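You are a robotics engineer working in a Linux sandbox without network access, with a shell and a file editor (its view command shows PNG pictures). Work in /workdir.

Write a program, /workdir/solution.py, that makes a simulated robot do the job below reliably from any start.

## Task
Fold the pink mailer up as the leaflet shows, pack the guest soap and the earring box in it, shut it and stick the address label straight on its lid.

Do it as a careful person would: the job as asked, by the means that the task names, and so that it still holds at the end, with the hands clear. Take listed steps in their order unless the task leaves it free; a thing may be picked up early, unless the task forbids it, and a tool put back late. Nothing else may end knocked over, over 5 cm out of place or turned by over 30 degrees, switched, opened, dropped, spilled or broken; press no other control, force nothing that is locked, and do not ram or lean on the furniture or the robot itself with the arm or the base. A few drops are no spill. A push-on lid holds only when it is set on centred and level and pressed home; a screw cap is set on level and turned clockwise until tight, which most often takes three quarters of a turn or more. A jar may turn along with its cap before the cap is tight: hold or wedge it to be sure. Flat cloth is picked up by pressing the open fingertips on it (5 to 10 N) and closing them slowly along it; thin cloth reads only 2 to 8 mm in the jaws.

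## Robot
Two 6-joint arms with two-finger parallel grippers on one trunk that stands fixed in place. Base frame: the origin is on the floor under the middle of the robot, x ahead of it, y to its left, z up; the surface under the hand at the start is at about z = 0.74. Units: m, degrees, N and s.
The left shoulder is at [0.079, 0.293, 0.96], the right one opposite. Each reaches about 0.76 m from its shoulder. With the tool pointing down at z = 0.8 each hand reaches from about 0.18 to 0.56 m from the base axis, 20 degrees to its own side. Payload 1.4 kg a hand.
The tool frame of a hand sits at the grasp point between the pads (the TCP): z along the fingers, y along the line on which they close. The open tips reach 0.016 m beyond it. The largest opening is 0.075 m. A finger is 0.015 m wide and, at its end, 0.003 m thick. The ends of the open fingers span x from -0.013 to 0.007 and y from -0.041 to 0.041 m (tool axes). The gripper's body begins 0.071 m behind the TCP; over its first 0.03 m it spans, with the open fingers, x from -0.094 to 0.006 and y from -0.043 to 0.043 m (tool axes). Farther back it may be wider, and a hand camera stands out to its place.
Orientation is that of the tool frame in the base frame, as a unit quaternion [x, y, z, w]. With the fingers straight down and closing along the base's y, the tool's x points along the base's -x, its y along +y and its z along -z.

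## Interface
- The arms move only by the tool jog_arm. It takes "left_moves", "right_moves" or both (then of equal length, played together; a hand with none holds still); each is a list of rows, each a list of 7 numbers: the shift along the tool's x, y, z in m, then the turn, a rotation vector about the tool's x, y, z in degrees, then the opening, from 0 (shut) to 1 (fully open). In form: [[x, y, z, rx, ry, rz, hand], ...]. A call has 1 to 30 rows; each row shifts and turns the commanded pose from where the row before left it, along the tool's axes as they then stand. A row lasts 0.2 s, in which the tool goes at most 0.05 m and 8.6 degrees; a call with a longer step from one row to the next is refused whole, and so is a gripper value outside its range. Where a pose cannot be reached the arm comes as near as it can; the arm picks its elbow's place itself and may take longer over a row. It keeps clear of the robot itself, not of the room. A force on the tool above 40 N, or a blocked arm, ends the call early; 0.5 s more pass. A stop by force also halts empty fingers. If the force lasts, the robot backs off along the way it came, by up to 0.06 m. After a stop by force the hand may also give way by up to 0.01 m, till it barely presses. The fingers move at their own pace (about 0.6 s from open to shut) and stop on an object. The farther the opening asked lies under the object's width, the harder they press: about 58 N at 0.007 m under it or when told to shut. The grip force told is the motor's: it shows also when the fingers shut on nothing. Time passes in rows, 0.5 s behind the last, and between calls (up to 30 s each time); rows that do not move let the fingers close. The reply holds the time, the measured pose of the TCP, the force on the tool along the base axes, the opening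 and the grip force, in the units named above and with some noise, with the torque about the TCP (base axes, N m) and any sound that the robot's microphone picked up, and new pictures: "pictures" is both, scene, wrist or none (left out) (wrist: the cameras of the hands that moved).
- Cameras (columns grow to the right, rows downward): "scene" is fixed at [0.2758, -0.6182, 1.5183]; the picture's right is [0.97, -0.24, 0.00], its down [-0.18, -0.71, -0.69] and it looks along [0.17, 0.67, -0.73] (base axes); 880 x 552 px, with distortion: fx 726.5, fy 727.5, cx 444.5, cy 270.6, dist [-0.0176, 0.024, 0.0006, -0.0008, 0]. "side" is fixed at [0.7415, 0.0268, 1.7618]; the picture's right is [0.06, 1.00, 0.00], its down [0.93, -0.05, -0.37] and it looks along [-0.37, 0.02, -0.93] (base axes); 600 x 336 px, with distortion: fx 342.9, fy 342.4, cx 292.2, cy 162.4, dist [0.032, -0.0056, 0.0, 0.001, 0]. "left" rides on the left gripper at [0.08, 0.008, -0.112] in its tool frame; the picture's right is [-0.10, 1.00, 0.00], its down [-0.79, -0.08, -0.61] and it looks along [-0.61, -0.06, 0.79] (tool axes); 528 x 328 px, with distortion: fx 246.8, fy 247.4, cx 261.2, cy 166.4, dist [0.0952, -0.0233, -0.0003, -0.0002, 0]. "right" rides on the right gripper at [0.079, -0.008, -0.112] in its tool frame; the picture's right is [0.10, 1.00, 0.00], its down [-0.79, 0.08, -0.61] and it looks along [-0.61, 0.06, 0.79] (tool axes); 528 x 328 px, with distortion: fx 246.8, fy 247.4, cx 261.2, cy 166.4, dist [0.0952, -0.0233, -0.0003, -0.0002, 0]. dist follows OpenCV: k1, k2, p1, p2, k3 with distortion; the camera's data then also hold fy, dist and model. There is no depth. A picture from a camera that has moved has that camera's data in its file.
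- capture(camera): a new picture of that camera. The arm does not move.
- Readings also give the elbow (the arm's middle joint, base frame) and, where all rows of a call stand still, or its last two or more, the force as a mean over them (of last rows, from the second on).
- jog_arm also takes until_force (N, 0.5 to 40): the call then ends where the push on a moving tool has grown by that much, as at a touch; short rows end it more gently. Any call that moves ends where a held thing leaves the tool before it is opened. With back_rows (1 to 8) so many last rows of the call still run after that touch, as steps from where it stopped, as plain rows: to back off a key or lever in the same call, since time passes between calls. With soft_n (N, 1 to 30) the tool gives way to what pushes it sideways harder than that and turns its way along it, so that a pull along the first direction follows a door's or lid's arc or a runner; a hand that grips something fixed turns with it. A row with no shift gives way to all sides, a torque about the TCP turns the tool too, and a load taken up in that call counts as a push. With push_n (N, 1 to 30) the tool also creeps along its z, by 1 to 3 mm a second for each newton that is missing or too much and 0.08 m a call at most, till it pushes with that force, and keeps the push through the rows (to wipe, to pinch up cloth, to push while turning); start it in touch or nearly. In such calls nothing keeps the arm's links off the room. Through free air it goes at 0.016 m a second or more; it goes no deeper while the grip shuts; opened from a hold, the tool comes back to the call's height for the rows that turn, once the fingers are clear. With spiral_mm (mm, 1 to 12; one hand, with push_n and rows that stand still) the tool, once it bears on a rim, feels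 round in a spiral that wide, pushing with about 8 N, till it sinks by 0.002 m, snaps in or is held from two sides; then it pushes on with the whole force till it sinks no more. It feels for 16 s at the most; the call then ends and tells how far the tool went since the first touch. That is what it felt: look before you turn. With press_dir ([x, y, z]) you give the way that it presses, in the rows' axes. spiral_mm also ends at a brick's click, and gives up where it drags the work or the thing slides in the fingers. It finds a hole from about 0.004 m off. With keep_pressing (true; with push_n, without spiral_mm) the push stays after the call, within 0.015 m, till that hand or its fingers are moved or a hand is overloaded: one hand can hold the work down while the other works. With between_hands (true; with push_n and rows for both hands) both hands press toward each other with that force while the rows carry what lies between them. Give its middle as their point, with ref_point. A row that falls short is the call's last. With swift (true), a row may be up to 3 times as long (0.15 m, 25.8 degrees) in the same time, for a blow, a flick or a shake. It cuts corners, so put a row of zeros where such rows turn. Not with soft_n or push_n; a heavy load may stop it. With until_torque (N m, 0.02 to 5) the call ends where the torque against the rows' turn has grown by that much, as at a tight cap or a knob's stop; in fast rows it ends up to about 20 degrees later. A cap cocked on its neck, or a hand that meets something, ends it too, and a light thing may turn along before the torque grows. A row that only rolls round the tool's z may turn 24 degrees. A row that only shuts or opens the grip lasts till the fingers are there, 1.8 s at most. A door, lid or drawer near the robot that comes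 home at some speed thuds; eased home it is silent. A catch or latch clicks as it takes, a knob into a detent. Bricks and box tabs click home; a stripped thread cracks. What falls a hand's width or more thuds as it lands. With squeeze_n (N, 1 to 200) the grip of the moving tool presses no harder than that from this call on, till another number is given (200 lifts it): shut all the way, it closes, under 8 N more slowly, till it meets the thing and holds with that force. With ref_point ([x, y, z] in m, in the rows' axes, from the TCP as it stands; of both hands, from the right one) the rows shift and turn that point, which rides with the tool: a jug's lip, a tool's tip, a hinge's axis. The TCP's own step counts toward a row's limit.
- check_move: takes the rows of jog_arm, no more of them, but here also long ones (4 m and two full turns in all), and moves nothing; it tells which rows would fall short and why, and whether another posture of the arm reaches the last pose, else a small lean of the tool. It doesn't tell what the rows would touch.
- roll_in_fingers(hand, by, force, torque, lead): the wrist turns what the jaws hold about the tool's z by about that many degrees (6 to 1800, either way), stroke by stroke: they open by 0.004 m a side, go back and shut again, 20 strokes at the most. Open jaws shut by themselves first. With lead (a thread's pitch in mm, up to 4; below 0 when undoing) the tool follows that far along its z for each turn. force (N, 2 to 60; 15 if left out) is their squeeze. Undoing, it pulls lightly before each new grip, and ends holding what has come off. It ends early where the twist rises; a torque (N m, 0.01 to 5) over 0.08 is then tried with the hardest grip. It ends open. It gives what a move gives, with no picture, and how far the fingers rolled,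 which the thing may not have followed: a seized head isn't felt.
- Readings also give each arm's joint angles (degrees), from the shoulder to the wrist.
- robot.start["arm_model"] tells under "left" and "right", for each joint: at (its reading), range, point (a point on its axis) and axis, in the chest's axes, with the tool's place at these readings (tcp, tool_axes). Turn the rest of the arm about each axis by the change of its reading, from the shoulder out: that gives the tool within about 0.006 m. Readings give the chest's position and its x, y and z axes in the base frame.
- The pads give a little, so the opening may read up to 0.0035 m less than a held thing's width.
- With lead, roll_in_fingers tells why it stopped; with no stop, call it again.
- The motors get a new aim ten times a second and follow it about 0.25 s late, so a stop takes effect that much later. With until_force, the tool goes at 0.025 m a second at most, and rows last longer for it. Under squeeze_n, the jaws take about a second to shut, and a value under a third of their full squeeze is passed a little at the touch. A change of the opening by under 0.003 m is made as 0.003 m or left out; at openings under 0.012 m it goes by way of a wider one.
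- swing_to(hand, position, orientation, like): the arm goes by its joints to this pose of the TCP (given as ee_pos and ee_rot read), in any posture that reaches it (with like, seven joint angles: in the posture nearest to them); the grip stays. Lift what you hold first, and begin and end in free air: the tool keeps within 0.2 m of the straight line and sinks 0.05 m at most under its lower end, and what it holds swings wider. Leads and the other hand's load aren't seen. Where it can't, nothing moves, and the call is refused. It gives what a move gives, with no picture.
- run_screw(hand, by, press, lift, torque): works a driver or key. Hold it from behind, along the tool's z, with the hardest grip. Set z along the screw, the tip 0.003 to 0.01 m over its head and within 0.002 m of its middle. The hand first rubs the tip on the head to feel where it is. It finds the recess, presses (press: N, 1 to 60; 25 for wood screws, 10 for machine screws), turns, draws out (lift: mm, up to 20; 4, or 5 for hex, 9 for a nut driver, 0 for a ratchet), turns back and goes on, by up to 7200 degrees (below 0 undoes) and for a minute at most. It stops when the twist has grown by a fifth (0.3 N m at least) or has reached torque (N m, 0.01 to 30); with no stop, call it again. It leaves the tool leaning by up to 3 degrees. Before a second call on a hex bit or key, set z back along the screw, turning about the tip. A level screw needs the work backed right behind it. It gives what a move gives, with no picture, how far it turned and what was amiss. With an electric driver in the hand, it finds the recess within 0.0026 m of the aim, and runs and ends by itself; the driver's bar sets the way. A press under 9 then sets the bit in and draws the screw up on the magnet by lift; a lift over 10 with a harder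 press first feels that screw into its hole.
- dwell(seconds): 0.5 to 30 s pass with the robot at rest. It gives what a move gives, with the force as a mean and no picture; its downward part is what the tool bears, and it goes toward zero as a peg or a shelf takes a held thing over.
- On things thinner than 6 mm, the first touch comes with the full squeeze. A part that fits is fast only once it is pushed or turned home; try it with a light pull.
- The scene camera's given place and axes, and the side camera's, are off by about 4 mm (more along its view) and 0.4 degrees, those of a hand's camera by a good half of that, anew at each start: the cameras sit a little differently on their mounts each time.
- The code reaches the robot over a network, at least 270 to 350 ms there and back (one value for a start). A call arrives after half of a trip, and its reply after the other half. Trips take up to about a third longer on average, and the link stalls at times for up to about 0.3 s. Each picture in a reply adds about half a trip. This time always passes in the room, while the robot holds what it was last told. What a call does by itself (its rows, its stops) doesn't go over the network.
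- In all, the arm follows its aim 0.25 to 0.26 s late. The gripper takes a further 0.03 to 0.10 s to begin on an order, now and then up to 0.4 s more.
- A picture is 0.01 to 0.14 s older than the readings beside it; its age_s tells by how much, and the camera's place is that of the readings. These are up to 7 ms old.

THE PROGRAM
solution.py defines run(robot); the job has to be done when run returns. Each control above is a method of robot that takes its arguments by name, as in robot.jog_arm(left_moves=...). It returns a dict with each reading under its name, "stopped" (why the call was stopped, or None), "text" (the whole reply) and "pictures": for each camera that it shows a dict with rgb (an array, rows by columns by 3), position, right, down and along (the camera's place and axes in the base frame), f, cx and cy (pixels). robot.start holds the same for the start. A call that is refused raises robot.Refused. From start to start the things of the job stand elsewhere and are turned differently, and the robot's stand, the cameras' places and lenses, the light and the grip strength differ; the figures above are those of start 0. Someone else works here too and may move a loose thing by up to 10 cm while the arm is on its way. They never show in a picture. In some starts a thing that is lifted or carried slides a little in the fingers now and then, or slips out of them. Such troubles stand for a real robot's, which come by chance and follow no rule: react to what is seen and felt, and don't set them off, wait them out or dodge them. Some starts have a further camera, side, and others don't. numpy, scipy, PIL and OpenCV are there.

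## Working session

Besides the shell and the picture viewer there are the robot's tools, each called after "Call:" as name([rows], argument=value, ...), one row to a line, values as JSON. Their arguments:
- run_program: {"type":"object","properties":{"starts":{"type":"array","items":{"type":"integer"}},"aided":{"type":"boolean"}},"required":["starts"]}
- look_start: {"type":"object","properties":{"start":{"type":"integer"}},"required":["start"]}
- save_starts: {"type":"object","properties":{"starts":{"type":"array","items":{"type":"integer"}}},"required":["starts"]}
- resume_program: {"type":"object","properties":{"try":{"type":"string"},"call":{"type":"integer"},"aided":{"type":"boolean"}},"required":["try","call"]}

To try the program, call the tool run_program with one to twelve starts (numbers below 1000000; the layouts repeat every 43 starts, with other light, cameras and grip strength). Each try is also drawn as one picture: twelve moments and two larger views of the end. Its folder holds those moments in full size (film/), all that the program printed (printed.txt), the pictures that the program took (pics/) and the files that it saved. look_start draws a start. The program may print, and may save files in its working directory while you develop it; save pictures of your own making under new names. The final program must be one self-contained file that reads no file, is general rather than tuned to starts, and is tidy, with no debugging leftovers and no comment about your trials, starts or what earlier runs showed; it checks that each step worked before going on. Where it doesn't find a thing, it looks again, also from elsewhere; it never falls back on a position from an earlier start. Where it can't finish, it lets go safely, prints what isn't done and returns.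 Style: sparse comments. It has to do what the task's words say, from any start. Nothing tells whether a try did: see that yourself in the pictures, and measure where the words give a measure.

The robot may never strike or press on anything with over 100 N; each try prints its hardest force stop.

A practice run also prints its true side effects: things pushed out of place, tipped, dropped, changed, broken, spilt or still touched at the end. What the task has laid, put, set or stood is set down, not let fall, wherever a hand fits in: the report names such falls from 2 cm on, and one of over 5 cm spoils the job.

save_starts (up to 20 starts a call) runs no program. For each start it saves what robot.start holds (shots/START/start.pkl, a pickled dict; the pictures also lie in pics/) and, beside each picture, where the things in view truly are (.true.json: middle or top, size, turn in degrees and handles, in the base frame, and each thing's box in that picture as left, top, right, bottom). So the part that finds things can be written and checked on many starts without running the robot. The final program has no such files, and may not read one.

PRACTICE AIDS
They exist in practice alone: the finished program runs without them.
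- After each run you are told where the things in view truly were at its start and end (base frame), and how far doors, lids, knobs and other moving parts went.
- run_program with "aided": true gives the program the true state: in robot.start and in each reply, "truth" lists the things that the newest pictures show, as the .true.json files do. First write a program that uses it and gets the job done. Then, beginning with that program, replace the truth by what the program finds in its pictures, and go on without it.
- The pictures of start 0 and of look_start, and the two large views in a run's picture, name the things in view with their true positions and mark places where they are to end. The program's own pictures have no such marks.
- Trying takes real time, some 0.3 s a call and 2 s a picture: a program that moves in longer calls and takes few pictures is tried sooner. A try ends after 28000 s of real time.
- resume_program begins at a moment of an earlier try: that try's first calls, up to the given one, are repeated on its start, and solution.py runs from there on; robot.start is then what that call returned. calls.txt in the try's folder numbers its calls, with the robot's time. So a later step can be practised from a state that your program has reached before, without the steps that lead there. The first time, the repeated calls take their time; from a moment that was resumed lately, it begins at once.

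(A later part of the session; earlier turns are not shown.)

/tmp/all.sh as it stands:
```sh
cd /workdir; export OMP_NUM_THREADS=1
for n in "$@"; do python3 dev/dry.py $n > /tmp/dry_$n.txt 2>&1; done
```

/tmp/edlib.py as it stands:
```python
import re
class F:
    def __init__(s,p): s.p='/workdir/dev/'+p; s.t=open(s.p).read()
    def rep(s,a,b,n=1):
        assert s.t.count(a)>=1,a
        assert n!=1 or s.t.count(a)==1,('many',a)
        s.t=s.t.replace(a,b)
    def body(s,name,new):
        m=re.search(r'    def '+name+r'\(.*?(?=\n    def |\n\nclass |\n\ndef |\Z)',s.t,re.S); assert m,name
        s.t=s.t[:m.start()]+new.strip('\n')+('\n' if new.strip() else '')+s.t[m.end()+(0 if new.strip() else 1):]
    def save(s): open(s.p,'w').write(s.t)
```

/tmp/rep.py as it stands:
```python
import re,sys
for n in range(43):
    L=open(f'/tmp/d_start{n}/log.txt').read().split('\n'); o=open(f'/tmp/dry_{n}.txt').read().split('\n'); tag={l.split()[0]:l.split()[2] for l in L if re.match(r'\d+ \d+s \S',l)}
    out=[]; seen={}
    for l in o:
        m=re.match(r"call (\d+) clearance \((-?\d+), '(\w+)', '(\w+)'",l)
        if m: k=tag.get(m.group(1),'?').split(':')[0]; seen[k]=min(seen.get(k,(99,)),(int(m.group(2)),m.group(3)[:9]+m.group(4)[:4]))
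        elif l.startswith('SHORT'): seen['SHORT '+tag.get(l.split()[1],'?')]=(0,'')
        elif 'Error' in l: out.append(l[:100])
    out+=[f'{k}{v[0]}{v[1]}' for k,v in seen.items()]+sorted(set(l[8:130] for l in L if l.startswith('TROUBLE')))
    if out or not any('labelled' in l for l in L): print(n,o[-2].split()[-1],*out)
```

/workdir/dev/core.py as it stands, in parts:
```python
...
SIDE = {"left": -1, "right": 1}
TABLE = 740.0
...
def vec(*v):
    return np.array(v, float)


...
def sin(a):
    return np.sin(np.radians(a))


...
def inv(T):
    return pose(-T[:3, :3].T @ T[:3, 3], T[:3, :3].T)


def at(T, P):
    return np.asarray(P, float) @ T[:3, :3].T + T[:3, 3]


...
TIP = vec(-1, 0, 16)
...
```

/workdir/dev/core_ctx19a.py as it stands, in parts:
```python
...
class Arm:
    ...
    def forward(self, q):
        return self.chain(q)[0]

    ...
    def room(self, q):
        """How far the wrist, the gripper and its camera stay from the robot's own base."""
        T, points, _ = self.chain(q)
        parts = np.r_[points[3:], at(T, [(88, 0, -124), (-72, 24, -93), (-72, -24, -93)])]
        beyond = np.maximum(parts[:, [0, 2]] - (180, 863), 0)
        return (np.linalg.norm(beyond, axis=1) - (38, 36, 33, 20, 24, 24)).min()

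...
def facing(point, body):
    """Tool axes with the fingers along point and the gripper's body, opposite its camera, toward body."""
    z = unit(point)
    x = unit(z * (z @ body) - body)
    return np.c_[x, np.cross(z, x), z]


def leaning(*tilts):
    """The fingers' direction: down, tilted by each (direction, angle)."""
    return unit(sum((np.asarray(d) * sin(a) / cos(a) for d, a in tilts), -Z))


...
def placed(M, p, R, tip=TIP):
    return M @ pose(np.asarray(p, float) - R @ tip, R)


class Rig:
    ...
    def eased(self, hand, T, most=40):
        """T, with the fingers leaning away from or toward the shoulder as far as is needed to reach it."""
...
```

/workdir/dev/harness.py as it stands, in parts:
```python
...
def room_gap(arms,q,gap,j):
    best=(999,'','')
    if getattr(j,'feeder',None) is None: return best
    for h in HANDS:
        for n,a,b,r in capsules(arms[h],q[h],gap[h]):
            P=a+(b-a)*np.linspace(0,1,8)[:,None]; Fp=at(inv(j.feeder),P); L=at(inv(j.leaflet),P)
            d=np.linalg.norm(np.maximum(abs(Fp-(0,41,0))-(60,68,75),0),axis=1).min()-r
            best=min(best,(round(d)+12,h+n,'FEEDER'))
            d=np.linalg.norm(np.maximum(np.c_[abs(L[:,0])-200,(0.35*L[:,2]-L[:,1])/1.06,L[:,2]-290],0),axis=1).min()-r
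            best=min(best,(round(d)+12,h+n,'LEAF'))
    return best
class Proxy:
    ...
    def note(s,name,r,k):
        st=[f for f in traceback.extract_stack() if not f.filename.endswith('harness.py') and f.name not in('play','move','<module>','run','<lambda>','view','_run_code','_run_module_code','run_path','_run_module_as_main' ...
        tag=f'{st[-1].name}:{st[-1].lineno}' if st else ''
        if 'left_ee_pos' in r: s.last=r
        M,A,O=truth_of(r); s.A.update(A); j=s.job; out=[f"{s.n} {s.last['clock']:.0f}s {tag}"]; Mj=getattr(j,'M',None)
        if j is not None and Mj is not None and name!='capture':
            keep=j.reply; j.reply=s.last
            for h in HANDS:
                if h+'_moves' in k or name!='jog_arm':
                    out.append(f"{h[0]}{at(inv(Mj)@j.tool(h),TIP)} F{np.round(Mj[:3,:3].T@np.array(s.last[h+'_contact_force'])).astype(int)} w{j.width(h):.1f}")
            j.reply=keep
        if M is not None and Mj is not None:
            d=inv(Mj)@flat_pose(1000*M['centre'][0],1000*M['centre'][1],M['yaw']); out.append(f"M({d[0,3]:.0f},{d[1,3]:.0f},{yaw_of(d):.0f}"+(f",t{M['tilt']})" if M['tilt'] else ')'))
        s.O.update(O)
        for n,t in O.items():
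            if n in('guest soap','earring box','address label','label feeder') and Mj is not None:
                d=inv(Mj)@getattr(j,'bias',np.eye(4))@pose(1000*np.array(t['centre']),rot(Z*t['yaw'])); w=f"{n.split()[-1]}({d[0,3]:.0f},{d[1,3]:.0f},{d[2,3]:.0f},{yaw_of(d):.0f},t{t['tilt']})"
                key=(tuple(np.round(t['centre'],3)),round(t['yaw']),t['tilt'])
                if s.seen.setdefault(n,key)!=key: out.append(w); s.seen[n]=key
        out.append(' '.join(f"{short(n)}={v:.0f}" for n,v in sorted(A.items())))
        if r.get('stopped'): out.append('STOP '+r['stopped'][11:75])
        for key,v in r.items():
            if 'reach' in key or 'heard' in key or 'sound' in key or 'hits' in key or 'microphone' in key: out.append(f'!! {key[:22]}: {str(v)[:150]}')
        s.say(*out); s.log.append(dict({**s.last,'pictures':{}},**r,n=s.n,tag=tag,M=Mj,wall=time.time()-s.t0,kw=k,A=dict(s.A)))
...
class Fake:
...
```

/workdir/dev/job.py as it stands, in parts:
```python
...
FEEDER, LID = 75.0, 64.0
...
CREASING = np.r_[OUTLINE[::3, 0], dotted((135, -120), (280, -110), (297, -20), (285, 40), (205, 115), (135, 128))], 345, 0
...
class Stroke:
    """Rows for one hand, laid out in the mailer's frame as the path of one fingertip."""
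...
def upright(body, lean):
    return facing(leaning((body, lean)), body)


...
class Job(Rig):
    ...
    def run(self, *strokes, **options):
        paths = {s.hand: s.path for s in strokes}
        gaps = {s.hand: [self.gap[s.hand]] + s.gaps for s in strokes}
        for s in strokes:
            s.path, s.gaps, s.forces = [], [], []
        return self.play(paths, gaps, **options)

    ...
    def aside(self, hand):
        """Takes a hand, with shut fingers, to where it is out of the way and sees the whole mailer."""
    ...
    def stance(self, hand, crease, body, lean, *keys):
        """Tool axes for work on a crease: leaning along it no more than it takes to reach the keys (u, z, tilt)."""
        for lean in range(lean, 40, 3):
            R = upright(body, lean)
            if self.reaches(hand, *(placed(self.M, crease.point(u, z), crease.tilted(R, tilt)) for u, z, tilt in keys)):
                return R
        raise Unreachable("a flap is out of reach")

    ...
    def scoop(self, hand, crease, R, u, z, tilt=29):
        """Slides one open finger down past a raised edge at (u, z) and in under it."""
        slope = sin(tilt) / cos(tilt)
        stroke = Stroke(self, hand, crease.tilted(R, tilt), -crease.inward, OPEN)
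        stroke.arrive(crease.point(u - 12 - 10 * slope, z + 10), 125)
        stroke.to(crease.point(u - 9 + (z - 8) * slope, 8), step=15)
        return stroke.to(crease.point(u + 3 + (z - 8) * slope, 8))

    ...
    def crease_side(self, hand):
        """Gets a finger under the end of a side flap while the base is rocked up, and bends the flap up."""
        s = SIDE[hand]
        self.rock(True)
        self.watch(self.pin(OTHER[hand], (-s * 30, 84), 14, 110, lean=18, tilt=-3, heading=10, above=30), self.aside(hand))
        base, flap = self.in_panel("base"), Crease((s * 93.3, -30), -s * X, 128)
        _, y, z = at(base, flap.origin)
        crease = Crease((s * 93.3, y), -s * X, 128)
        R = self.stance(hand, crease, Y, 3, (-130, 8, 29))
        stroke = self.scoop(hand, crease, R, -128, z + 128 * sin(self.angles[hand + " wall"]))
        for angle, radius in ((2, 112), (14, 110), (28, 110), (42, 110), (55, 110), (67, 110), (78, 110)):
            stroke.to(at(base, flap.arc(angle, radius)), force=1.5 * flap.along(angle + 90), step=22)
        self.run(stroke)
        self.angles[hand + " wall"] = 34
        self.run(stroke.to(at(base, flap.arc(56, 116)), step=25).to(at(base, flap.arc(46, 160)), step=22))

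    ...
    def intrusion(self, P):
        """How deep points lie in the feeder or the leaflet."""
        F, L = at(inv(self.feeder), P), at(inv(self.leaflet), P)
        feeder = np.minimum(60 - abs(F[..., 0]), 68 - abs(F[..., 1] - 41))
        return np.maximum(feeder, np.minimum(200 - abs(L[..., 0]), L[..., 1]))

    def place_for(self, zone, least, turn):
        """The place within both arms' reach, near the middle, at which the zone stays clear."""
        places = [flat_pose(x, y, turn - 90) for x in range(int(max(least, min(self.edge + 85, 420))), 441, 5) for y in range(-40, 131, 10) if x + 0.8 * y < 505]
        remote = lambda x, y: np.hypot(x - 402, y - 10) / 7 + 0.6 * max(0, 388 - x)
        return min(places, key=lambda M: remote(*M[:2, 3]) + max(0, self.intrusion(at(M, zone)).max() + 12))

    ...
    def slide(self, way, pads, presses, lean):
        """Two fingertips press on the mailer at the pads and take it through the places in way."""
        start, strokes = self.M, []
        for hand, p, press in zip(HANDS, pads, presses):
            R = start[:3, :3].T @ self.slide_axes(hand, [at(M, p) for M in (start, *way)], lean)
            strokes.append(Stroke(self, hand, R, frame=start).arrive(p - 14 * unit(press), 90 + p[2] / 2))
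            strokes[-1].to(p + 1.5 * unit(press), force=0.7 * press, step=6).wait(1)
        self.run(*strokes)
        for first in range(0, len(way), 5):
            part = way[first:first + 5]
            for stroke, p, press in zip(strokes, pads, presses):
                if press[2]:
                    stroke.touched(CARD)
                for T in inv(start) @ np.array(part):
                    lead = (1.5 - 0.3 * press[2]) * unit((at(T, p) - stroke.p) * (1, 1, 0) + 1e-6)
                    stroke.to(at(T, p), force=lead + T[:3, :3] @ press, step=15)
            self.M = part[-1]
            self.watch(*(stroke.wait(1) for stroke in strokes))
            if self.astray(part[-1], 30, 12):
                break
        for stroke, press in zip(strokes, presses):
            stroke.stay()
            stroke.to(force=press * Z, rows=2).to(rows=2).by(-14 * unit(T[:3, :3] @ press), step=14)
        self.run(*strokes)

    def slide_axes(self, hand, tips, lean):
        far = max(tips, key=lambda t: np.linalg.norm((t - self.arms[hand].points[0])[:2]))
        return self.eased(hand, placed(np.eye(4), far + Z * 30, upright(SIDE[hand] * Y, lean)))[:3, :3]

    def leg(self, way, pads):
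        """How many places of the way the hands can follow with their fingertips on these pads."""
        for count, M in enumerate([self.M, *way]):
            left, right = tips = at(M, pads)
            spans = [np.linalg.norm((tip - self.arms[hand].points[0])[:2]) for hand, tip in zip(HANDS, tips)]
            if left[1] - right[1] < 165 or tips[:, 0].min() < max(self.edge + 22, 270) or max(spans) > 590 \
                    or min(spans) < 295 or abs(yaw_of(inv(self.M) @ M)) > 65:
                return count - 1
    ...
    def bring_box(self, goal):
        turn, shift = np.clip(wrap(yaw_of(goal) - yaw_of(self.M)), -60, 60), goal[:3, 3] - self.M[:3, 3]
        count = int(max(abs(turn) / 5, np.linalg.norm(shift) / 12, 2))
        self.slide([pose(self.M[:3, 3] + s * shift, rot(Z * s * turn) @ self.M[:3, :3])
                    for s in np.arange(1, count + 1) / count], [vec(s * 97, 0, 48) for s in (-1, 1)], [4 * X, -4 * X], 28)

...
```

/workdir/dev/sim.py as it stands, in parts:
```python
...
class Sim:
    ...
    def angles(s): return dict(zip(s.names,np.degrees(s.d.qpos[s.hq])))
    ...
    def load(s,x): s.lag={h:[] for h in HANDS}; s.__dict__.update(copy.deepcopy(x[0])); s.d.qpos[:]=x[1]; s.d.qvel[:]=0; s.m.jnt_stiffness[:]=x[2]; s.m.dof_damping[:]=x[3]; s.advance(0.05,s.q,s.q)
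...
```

```bash
cd /workdir; export OMP_NUM_THREADS=1; cat > /tmp/t143.py <<'EOF'
import sys,pickle; sys.path.insert(0,'/workdir/dev')
from first import *
f=Fake(143); j=Job(f); S=pickle.load(open('/tmp/j143.pkl','rb')); arms=j.arms
for k in ('M','feeder','leaflet','angles','edge','work'): setattr(j,k,S[k])
j.locate=lambda *a,**k:0; Stroke.stay=lambda s:0
j.run(*(j.aside(h) for h in HANDS)); f.trace=[]
j.crease_side('right')
for n,q,g in f.trace:
    if n==3: print(n,q['right'],at(inv(j.M)@arms['right'].forward(q['right']),TIP),round(arms['right'].room(q['right'])),room_gap(arms,q,g,j))
EOF
python3 /tmp/t143.py
```

```text
3 [  5.5  -6.2 124.6  50.8  70.3 -50.3] [202.6 -31.9 161.4] 130 (137, 'leftbody', 'LEAF')
3 [  3.9  -4.  124.   50.5  69.1 -44.6] [203.5 -31.8 155.9] 123 (111, 'righttip', 'FEEDER')
3 [  2.2  -1.7 123.4  50.1  68.  -39. ] [204.1 -31.4 150.8] 116 (104, 'righttip', 'FEEDER')
3 [  0.6   0.6 122.8  49.8  66.8 -33.3] [204.5 -30.7 146. ] 112 (98, 'righttip', 'FEEDER')
3 [ -1.1   2.8 122.2  49.5  65.6 -27.7] [204.8 -29.6 141.4] 108 (92, 'righttip', 'FEEDER')
3 [ -2.7   5.1 121.6  49.1  64.4 -22. ] [205. -28. 137.] 107 (88, 'righttip', 'FEEDER')
3 [ -4.3   7.3 121.1  48.8  63.2 -16.4] [205.2 -26.  132.8] 106 (83, 'rightfinger', 'FEEDER')
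3 [ -6.    9.6 120.5  48.5  62.  -10.8] [205.6 -23.5 128.8] 107 (78, 'rightfinger', 'FEEDER')
3 [ -7.6  11.9 119.9  48.1  60.9  -5.1] [206.1 -20.4 125. ] 109 (73, 'rightfinger', 'FEEDER')
3 [ -7.6  14.1 122.2  43.5  60.9  -5.1] [206.1 -20.4 105.1] 90 (59, 'rightfinger', 'FEEDER')
3 [ -7.6  16.7 124.2  38.9  60.9  -5.1] [206.1 -20.4  85.3] 73 (45, 'rightfinger', 'FEEDER')
3 [ -7.6  19.7 125.8  34.3  60.9  -5.1] [206.1 -20.4  65.5] 56 (30, 'rightfinger', 'FEEDER')
3 [ -6.4  21.  126.9  31.3  60.9  -3.8] [199.9 -20.4  55.6] 48 (27, 'rightfinger', 'FEEDER')
3 [ -5.3  22.4 127.8  28.3  60.9  -2.4] [193.7 -20.4  45.8] 42 (23, 'rightfinger', 'FEEDER')
3 [ -4.1  24.  128.7  25.2  60.9  -1. ] [187.5 -20.4  36. ] 36 (19, 'rightfinger', 'FEEDER')
3 [ -2.9  25.6 129.4  22.2  61.    0.3] [181.4 -20.4  26.2] 31 (19, 'rightfinger', 'FEEDER')
3 [ -0.5  25.4 129.8  20.7  61.1   3. ] [169.4 -20.4  26.2] 31 (28, 'rightfinger', 'FEEDER')
3 [ -0.8  22.5 128.6  25.   60.9   2.7] [170.3 -19.3  43.8] 42 (34, 'rightfinger', 'FEEDER')
3 [ -1.1  19.8 127.2  29.3  60.7   2.5] [171.3 -18.2  61.4] 55 (45, 'rightfinger', 'FEEDER')
3 [ -0.6  19.1 125.2  31.8  60.6   3.1] [168.3 -13.   71.7] 66 (53, 'rightfinger', 'FEEDER')
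3 [ -0.2  18.5 123.1  34.2  60.5   3.7] [165.3  -7.9  82. ] 77 (60, 'rightfinger', 'FEEDER')
3 [  0.7  17.9 120.7  36.7  60.5   4.7] [160.2  -2.2  93.3] 90 (69, 'rightfinger', 'FEEDER')
3 [  1.5  17.6 118.2  39.1  60.5   5.6] [155.    3.5 104.7] 102 (78, 'rightfinger', 'FEEDER')
3 [  2.8  17.3 115.9  40.8  60.5   7.1] [147.    8.5 114.6] 113 (88, 'rightfinger', 'FEEDER')
3 [  4.1  17.3 113.6  42.5  60.6   8.6] [139.   13.5 124.5] 124 (97, 'rightfinger', 'FEEDER')
3 [  5.6  17.3 111.7  43.5  60.7  10.3] [129.5  17.3 131.9] 133 (107, 'rightfinger', 'FEEDER')
3 [  7.1  17.4 109.7  44.5  60.9  12. ] [120.   21.1 139.3] 141 (118, 'rightfinger', 'FEEDER')
3 [  8.7  17.7 108.2  44.9  61.1  13.7] [109.8  23.7 144.3] 147 (128, 'rightfinger', 'FEEDER')
3 [ 10.2  18.  106.6  45.3  61.3  15.5] [ 99.7  26.2 149.3] 152 (137, 'leftbody', 'LEAF')
3 [ 13.3  18.7 104.4  45.2  61.9  18.8] [ 79.6  29.2 154.8] 159 (137, 'leftbody', 'LEAF')
```

```bash
cd /workdir; export OMP_NUM_THREADS=1; cat > /tmp/t143b.py <<'EOF'
import sys,pickle; sys.path.insert(0,'/workdir/dev')
from first import *
for lean,tilt in ((3,29),(15,29),(27,29),(3,21),(15,21),(27,21),(-10,29)):
  f=Fake(143); f.warn=-99; j=Job(f); S=pickle.load(open('/tmp/j143.pkl','rb')); arms=j.arms
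  for k in ('M','feeder','leaflet','angles','edge','work'): setattr(j,k,S[k])
  j.locate=lambda *a,**k:0; Stroke.stay=lambda s:0
  j.run(*(j.aside(h) for h in HANDS)); f.trace=[]
  j.stance=lambda *a:upright(Y,lean); sc=j.scoop; j.scoop=lambda *a:sc(*a,tilt=tilt)
  try: j.crease_side('right')
  except Trouble as e: print(e)
  print(lean,tilt,min(room_gap(arms,q,g,j) for n,q,g in f.trace),min(round(arms['right'].room(q['right'])) for n,q,g in f.trace),max(round(q['right'][2]) for n,q,g in f.trace))
EOF
python3 /tmp/t143b.py
```

```text
3 29 (19, 'rightfinger', 'FEEDER') 31 130
15 29 (26, 'rightfinger', 'FEEDER') 5 143
27 29 (37, 'rightfinger', 'FEEDER') -16 156
3 21 (25, 'rightfinger', 'FEEDER') 33 130
15 21 (35, 'rightfinger', 'FEEDER') 5 142
27 21 (46, 'rightfinger', 'FEEDER') -16 156
-10 29 (12, 'rightfinger', 'FEEDER') 63 125
```

```bash
cd /workdir; export OMP_NUM_THREADS=1; cat > /tmp/e5.py <<'EOF'
import sys; sys.path.insert(0,'/tmp')
from edlib import F
f=F('job.py')
f.body('slide_axes','''
    def slide_axes(self, hand, tips, lean):
        """Tool axes that reach all the tips and keep the hand's camera off the feeder."""
        far, inward = max(tips, key=lambda t: np.linalg.norm((t - self.arms[hand].points[0])[:2])), SIDE[hand] * Y
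        for body in (inward, inward + X, inward / 3 + X):
            R = self.eased(hand, placed(np.eye(4), far + Z * 30, facing(leaning((inward, lean)), body)))[:3, :3]
            cameras = np.array(tips) + R @ (vec(88, 0, -124) - TIP)
            if np.minimum(self.intrusion(cameras), TABLE + FEEDER - cameras[:, 2]).max() < -42:
                break
        return R
''')
f.rep('''        R = self.stance(hand, crease, Y, 3, (-130, 8, 29))
        stroke = self.scoop(hand, crease, R, -128, z + 128 * sin(self.angles[hand + " wall"]))''','''        lean, tilt = (10, 20) if self.intrusion(at(self.M, (s * 285, 0, 0))) > -12 else (3, 29)
        R = self.stance(hand, crease, Y, lean, (-130, 8, tilt))
        stroke = self.scoop(hand, crease, R, -128, z + 128 * sin(self.angles[hand + " wall"]), tilt)''')
f.rep('''[4 * X, -4 * X], 28)''','''[4 * X, -4 * X], 20)''')
f.rep('''[vec(s * 97, 0, 48) for s in (-1, 1)]''','''[vec(s * 98, 0, 48) for s in (-1, 1)]''')
f.save()
f=F('harness.py')
f.rep("            P=a+(b-a)*np.linspace(0,1,8)[:,None]; Fp","            if h=='left' and n in('upper','fore'): continue\n            P=a+(b-a)*np.linspace(0,1,8)[:,None]; Fp")
f.rep("    if getattr(j,'feeder',None) is None: return best","    if getattr(j,'feeder',None) is None or any(f.name=='take_label' for f in traceback.extract_stack()): return best")
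f.save()
EOF
python3 /tmp/e5.py; time (sh /tmp/all.sh 1 6 7 9 12 13 14 17 19 & sh /tmp/all.sh 23 24 26 27 30 32 35 36 40; wait); python3 /tmp/rep.py | grep -E "^(1|6|7|9|12|13|14|17|19|23|24|26|27|30|32|35|36|40) "
```

```text
6 515 watch22rightcamFEED
9 583 watch15rightbodyFEED slide22rightcamFEED
12 532 watch19rightcamFEED
13 502 watch20rightcamFEED slide18rightcamFEED
14 536 crease_side14rightfingFEED
17 554 slide22rightcamFEED roll_side23rightfingFEED
19 553 watch20rightcamFEED slide20rightcamFEED
23 545 slide19rightcamFEED watch19rightcamFEED lay_label22rightbodyFEED
24 572 watch19rightcamFEED
26 568 watch23rightcamFEED
30 545 slide-4rightbodyLEAF watch-4rightbodyLEAF retreat9rightbodyLEAF
35 554 watch18rightcamFEED slide18rightcamFEED
36 564 slide23rightcamFEED watch23rightcamFEED
40 571 slide21rightcamFEED watch21rightcamFEED lay_label23rightbodyFEED
real	1m53.596s
user	3m39.465s
sys	0m2.229s
```

```bash
cd /workdir; export OMP_NUM_THREADS=1; cat > /tmp/e6.py <<'EOF'
import sys; sys.path.insert(0,'/tmp')
from edlib import F
f=F('job.py')
f.body('slide_axes','''
    def slide_axes(self, hand, tips, lean):
        """Tool axes that reach all the tips and keep the hand's camera and body off the feeder and the leaflet."""
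        far, inward = max(tips, key=lambda t: np.linalg.norm((t - self.arms[hand].points[0])[:2])), SIDE[hand] * Y

        def crowding(R):
            cameras, bodies = (np.array(tips) + R @ (part - TIP) for part in (vec(88, 0, -124), vec(-75, 0, -90)))
            leaflet = at(inv(self.leaflet), bodies)[:, 1].max() - 12
            return max(-42, leaflet, np.minimum(self.intrusion(cameras), TABLE + FEEDER - cameras[:, 2]).max())

        poses = [placed(np.eye(4), far + Z * 30, facing(leaning((inward, lean)), inward + share * X)) for share in (0, 1, 3)]
        first = self.eased(hand, poses[0])[:3, :3]
        return first if crowding(first) == -42 else min((self.eased(hand, T)[:3, :3] for T in poses), key=crowding)
''')
f.rep("(s * 285, 0, 0))) > -12","(s * 285, 0, 0))) > -24")
f.save()
EOF
python3 /tmp/e6.py; time (sh /tmp/all.sh 9 14 17 22 & sh /tmp/all.sh 23 30 40 1; wait); python3 /tmp/rep.py | grep -E "^(1|9|14|17|22|23|30|40) "; python3 - <<'EOF'
import sys,pickle; sys.path.insert(0,'/workdir/dev')
from first import *
for n in range(43):
    S=pickle.load(open(f'/tmp/d_start{n}/states.pkl','rb')); j=Job.__new__(Job); j.__dict__.update(pickle.loads(S[max(S)]))
    M=j.place_for(*CREASING); v=j.intrusion(at(M,(285,0,0)))
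    if v>-35: print(n,round(v),end='; ')
EOF
```

```text
9 583 watch15rightbodyFEED slide22rightcamFEED
17 554 slide11rightcamFEED watch19rightcamFEED roll_side23rightfingFEED
23 545 slide19rightcamFEED watch19rightcamFEED lay_label22rightbodyFEED
30 545 slide14rightcamFEED watch14rightcamFEED
40 571 slide21rightcamFEED watch21rightcamFEED lay_label23rightbodyFEED
1 -27; 6 -31; 14 -18; 17 -26; 26 -35; 29 -24; 31 -34; 34 -31; 40 -35; 41 -25; 
real	0m47.780s
user	1m33.412s
sys	0m0.895s
```

```bash
cd /workdir; for n in 17 30 9; do cat /tmp/dry_$n.txt; grep -n "^##\|slide" /tmp/d_start$n/log.txt | cut -c1-120; done
```

```text
call 24 clearance (11, 'rightcam', 'FEEDER', 9)
call 25 clearance (19, 'rightcam', 'FEEDER', 0)
call 91 clearance (23, 'rightfinger', 'FEEDER', 8)
17 calls 181 sim time 554
8:## prepare 21s [470.4  74.6] -134 267.0 [762.1 -75.9]
25:24 65s slide:1006 l[-180.6   -2.8   -4.5] F[ 0 -1  0] w0.0 r[113.9 156.5  -3.6] F[0 0 0] w0.0 
28:27 74s slide:1022 l[-184.6   -0.2   18.2] F[ 0 -1  0] w0.0 r[102.8 164.7  18.7] F[0 0 0] w0.0 
30:## arrange 78s [392.  90.] -90 [392.  90.]
73:## make_creases 230s [392.  90.] -90
107:## make_walls 326s [415.  40.] -95
130:## fill 384s [415.  40.] -95
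161:## shut 476s [415.  40.] -95
162:156 479s slide:1006 l[-82.5   1.4  51.4] F[ 0 -1  0] w0.0 r[81.3  1.4 52.1] F[0 0 0] w0.0 
164:158 484s slide:1022 l[-106.8   -0.    49.9] F[ 0 -1  0] w0.0 r[106.8  -0.   49.9] F[0 0 0] w0.0 
190:## labelled 554s [450.   0.] -90
call 16 clearance (14, 'rightcam', 'FEEDER', 9)
call 17 clearance (14, 'rightcam', 'FEEDER', 0)
call 18 clearance (19, 'righttip', 'LEAF', 8)
call 19 clearance (16, 'righttip', 'LEAF', 3)
30 calls 174 sim time 545
8:## prepare 21s [ 270.  -119.3] -139 262.0 [588.1   9.9]
17:16 46s slide:1006 l[-185.2    0.1   -2. ] F[-1  0  0] w0.0 r[ 48.2 228.3  -0.4] F[0 0 0] w0.0 
20:19 56s slide:1022 l[-184.6   -0.    18.1] F[0 0 0] w0.0 r[ 39.7 237.7  18.6] F[0 0 0] w0.0 
22:## arrange 60s [347. -10.] -90 [347. -10.]
65:## make_creases 213s [347. -10.] -90
99:## make_walls 309s [400.  10.] -95
122:## fill 371s [400.  10.] -95
153:## shut 464s [400.  10.] -95
154:148 467s slide:1006 l[-82.3   1.6  51.5] F[0 0 0] w0.0 r[81.6  1.5 52. ] F[0 0 0] w0.0 
157:151 474s slide:1022 l[-108.3   -3.7   49.9] F[0 1 0] w0.0 r[108.3   3.7  49.9] F[0 0 0] w0.0 
183:## labelled 545s [410.   0.] -45
call 26 clearance (22, 'rightcam', 'FEEDER', 9)
call 27 clearance (22, 'rightcam', 'FEEDER', 0)
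call 30 clearance (15, 'rightbody', 'FEEDER', 7)
9 calls 190 sim time 583
8:## prepare 21s [526.5 -11. ] 124 257.0 [792.2  97.8]
25:24 63s slide:1006 l[111.3 -72.   -2.8] F[ 1  0 -1] w0.0 r[-39.2 238.    0.4] F[-1  1  0] w0.0 
28:27 72s slide:1022 l[113.7 -72.7  18.1] F[ 0 -1 -1] w0.0 r[-45.7 232.7  18.1] F[1 1 0] w0.0 
30:29 79s slide:1006 l[-106.4  -75.1   -3.8] F[ 0 -1 -1] w0.0 r[ 48.1 240.3  -1.4] F[1 1 0] w0.0 
33:32 88s slide:1022 l[-108.   -76.    18.3] F[ 0 -1 -1] w0.0 r[ 41.8 241.8  19.2] F[1 0 0] w0.0 
35:34 95s slide:1006 l[-183.8   -1.6   -1.6] F[ 0 -1 -1] w0.0 r[186.9  -4.7   0.5] F[1 0 0] w0.0 
37:36 100s slide:1022 l[-184.6   -0.    18.1] F[-1  0 -1] w0.0 r[184.6  -0.   18.1] F[ 1 -1  0] w0.0 
39:## arrange 103s [400.  10.] -90 [400.  10.]
82:## make_creases 257s [400.  10.] -90
115:## make_walls 351s [400.  10.] -95
138:## fill 408s [400.  10.] -95
169:## shut 501s [400.  10.] -95
170:164 504s slide:1006 l[-82.3   1.6  51.5] F[-1 -1 -1] w0.0 r[81.6  1.5 52. ] F[1 0 0] w0.0 
173:167 511s slide:1022 l[-106.8   -0.    49.9] F[-1  0 -1] w0.0 r[106.8  -0.   49.9] F[ 1 -1  0] w0.0 
199:## labelled 583s [490.   0.] -90
```

```bash
cd /workdir; ls; cat solution.py; wc -l dev/*.py; ls runs | tail -15
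```

```text
dev
out
pics
runs
shots
solution.py
start0
import sys; sys.path.insert(0,'/workdir/dev')
from first import *
class J(Dev,Job): FORCE=('make_walls','shut','label')
def run(robot): runjob(robot,J,script)
    10 dev/boot.py
    24 dev/common.py
   921 dev/core.py
   623 dev/core_ctx11.py
   628 dev/core_ctx14.py
   661 dev/core_ctx16.py
   702 dev/core_ctx17a.py
   917 dev/core_ctx18a.py
   921 dev/core_ctx19a.py
     5 dev/dry.py
    22 dev/events.py
    17 dev/evload.py
    18 dev/evs2.py
    29 dev/evt.py
    28 dev/evt2.py
    15 dev/evt3.py
    96 dev/exp.py
   102 dev/first.py
   118 dev/first_ctx14.py
    94 dev/first_ctx16.py
    29 dev/fric.py
    26 dev/geom.py
   136 dev/harness.py
  1302 dev/job.py
   564 dev/job_ctx10.py
   584 dev/job_ctx11.py
   600 dev/job_ctx12.py
   649 dev/job_ctx14.py
   903 dev/job_ctx15.py
   972 dev/job_ctx16.py
   967 dev/job_ctx17a.py
  1210 dev/job_ctx18a.py
  1229 dev/job_ctx19a.py
   392 dev/job_ctx9.py
   155 dev/job_old.py
    24 dev/kfit.py
    24 dev/kin.py
    74 dev/lib.py
    18 dev/local.py
    59 dev/outl.py
     8 dev/pics.py
    16 dev/replay.py
    30 dev/scan.py
    20 dev/sheet.py
    20 dev/show.py
   148 dev/sim.py
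    22 dev/stiff.py
    15 dev/summ.py
    37 dev/synth.py
    26 dev/t_fing.py
    15 dev/t_fing2.py
   156 dev/track_old.py
    35 dev/wfit.py
 16416 total
055_start94
055_start96
056_start131
056_start134
056_start135
056_start138
056_start141
056_start143
056_start146
056_start151
056_start156
056_start158
056_start164
056_start169
zz
```

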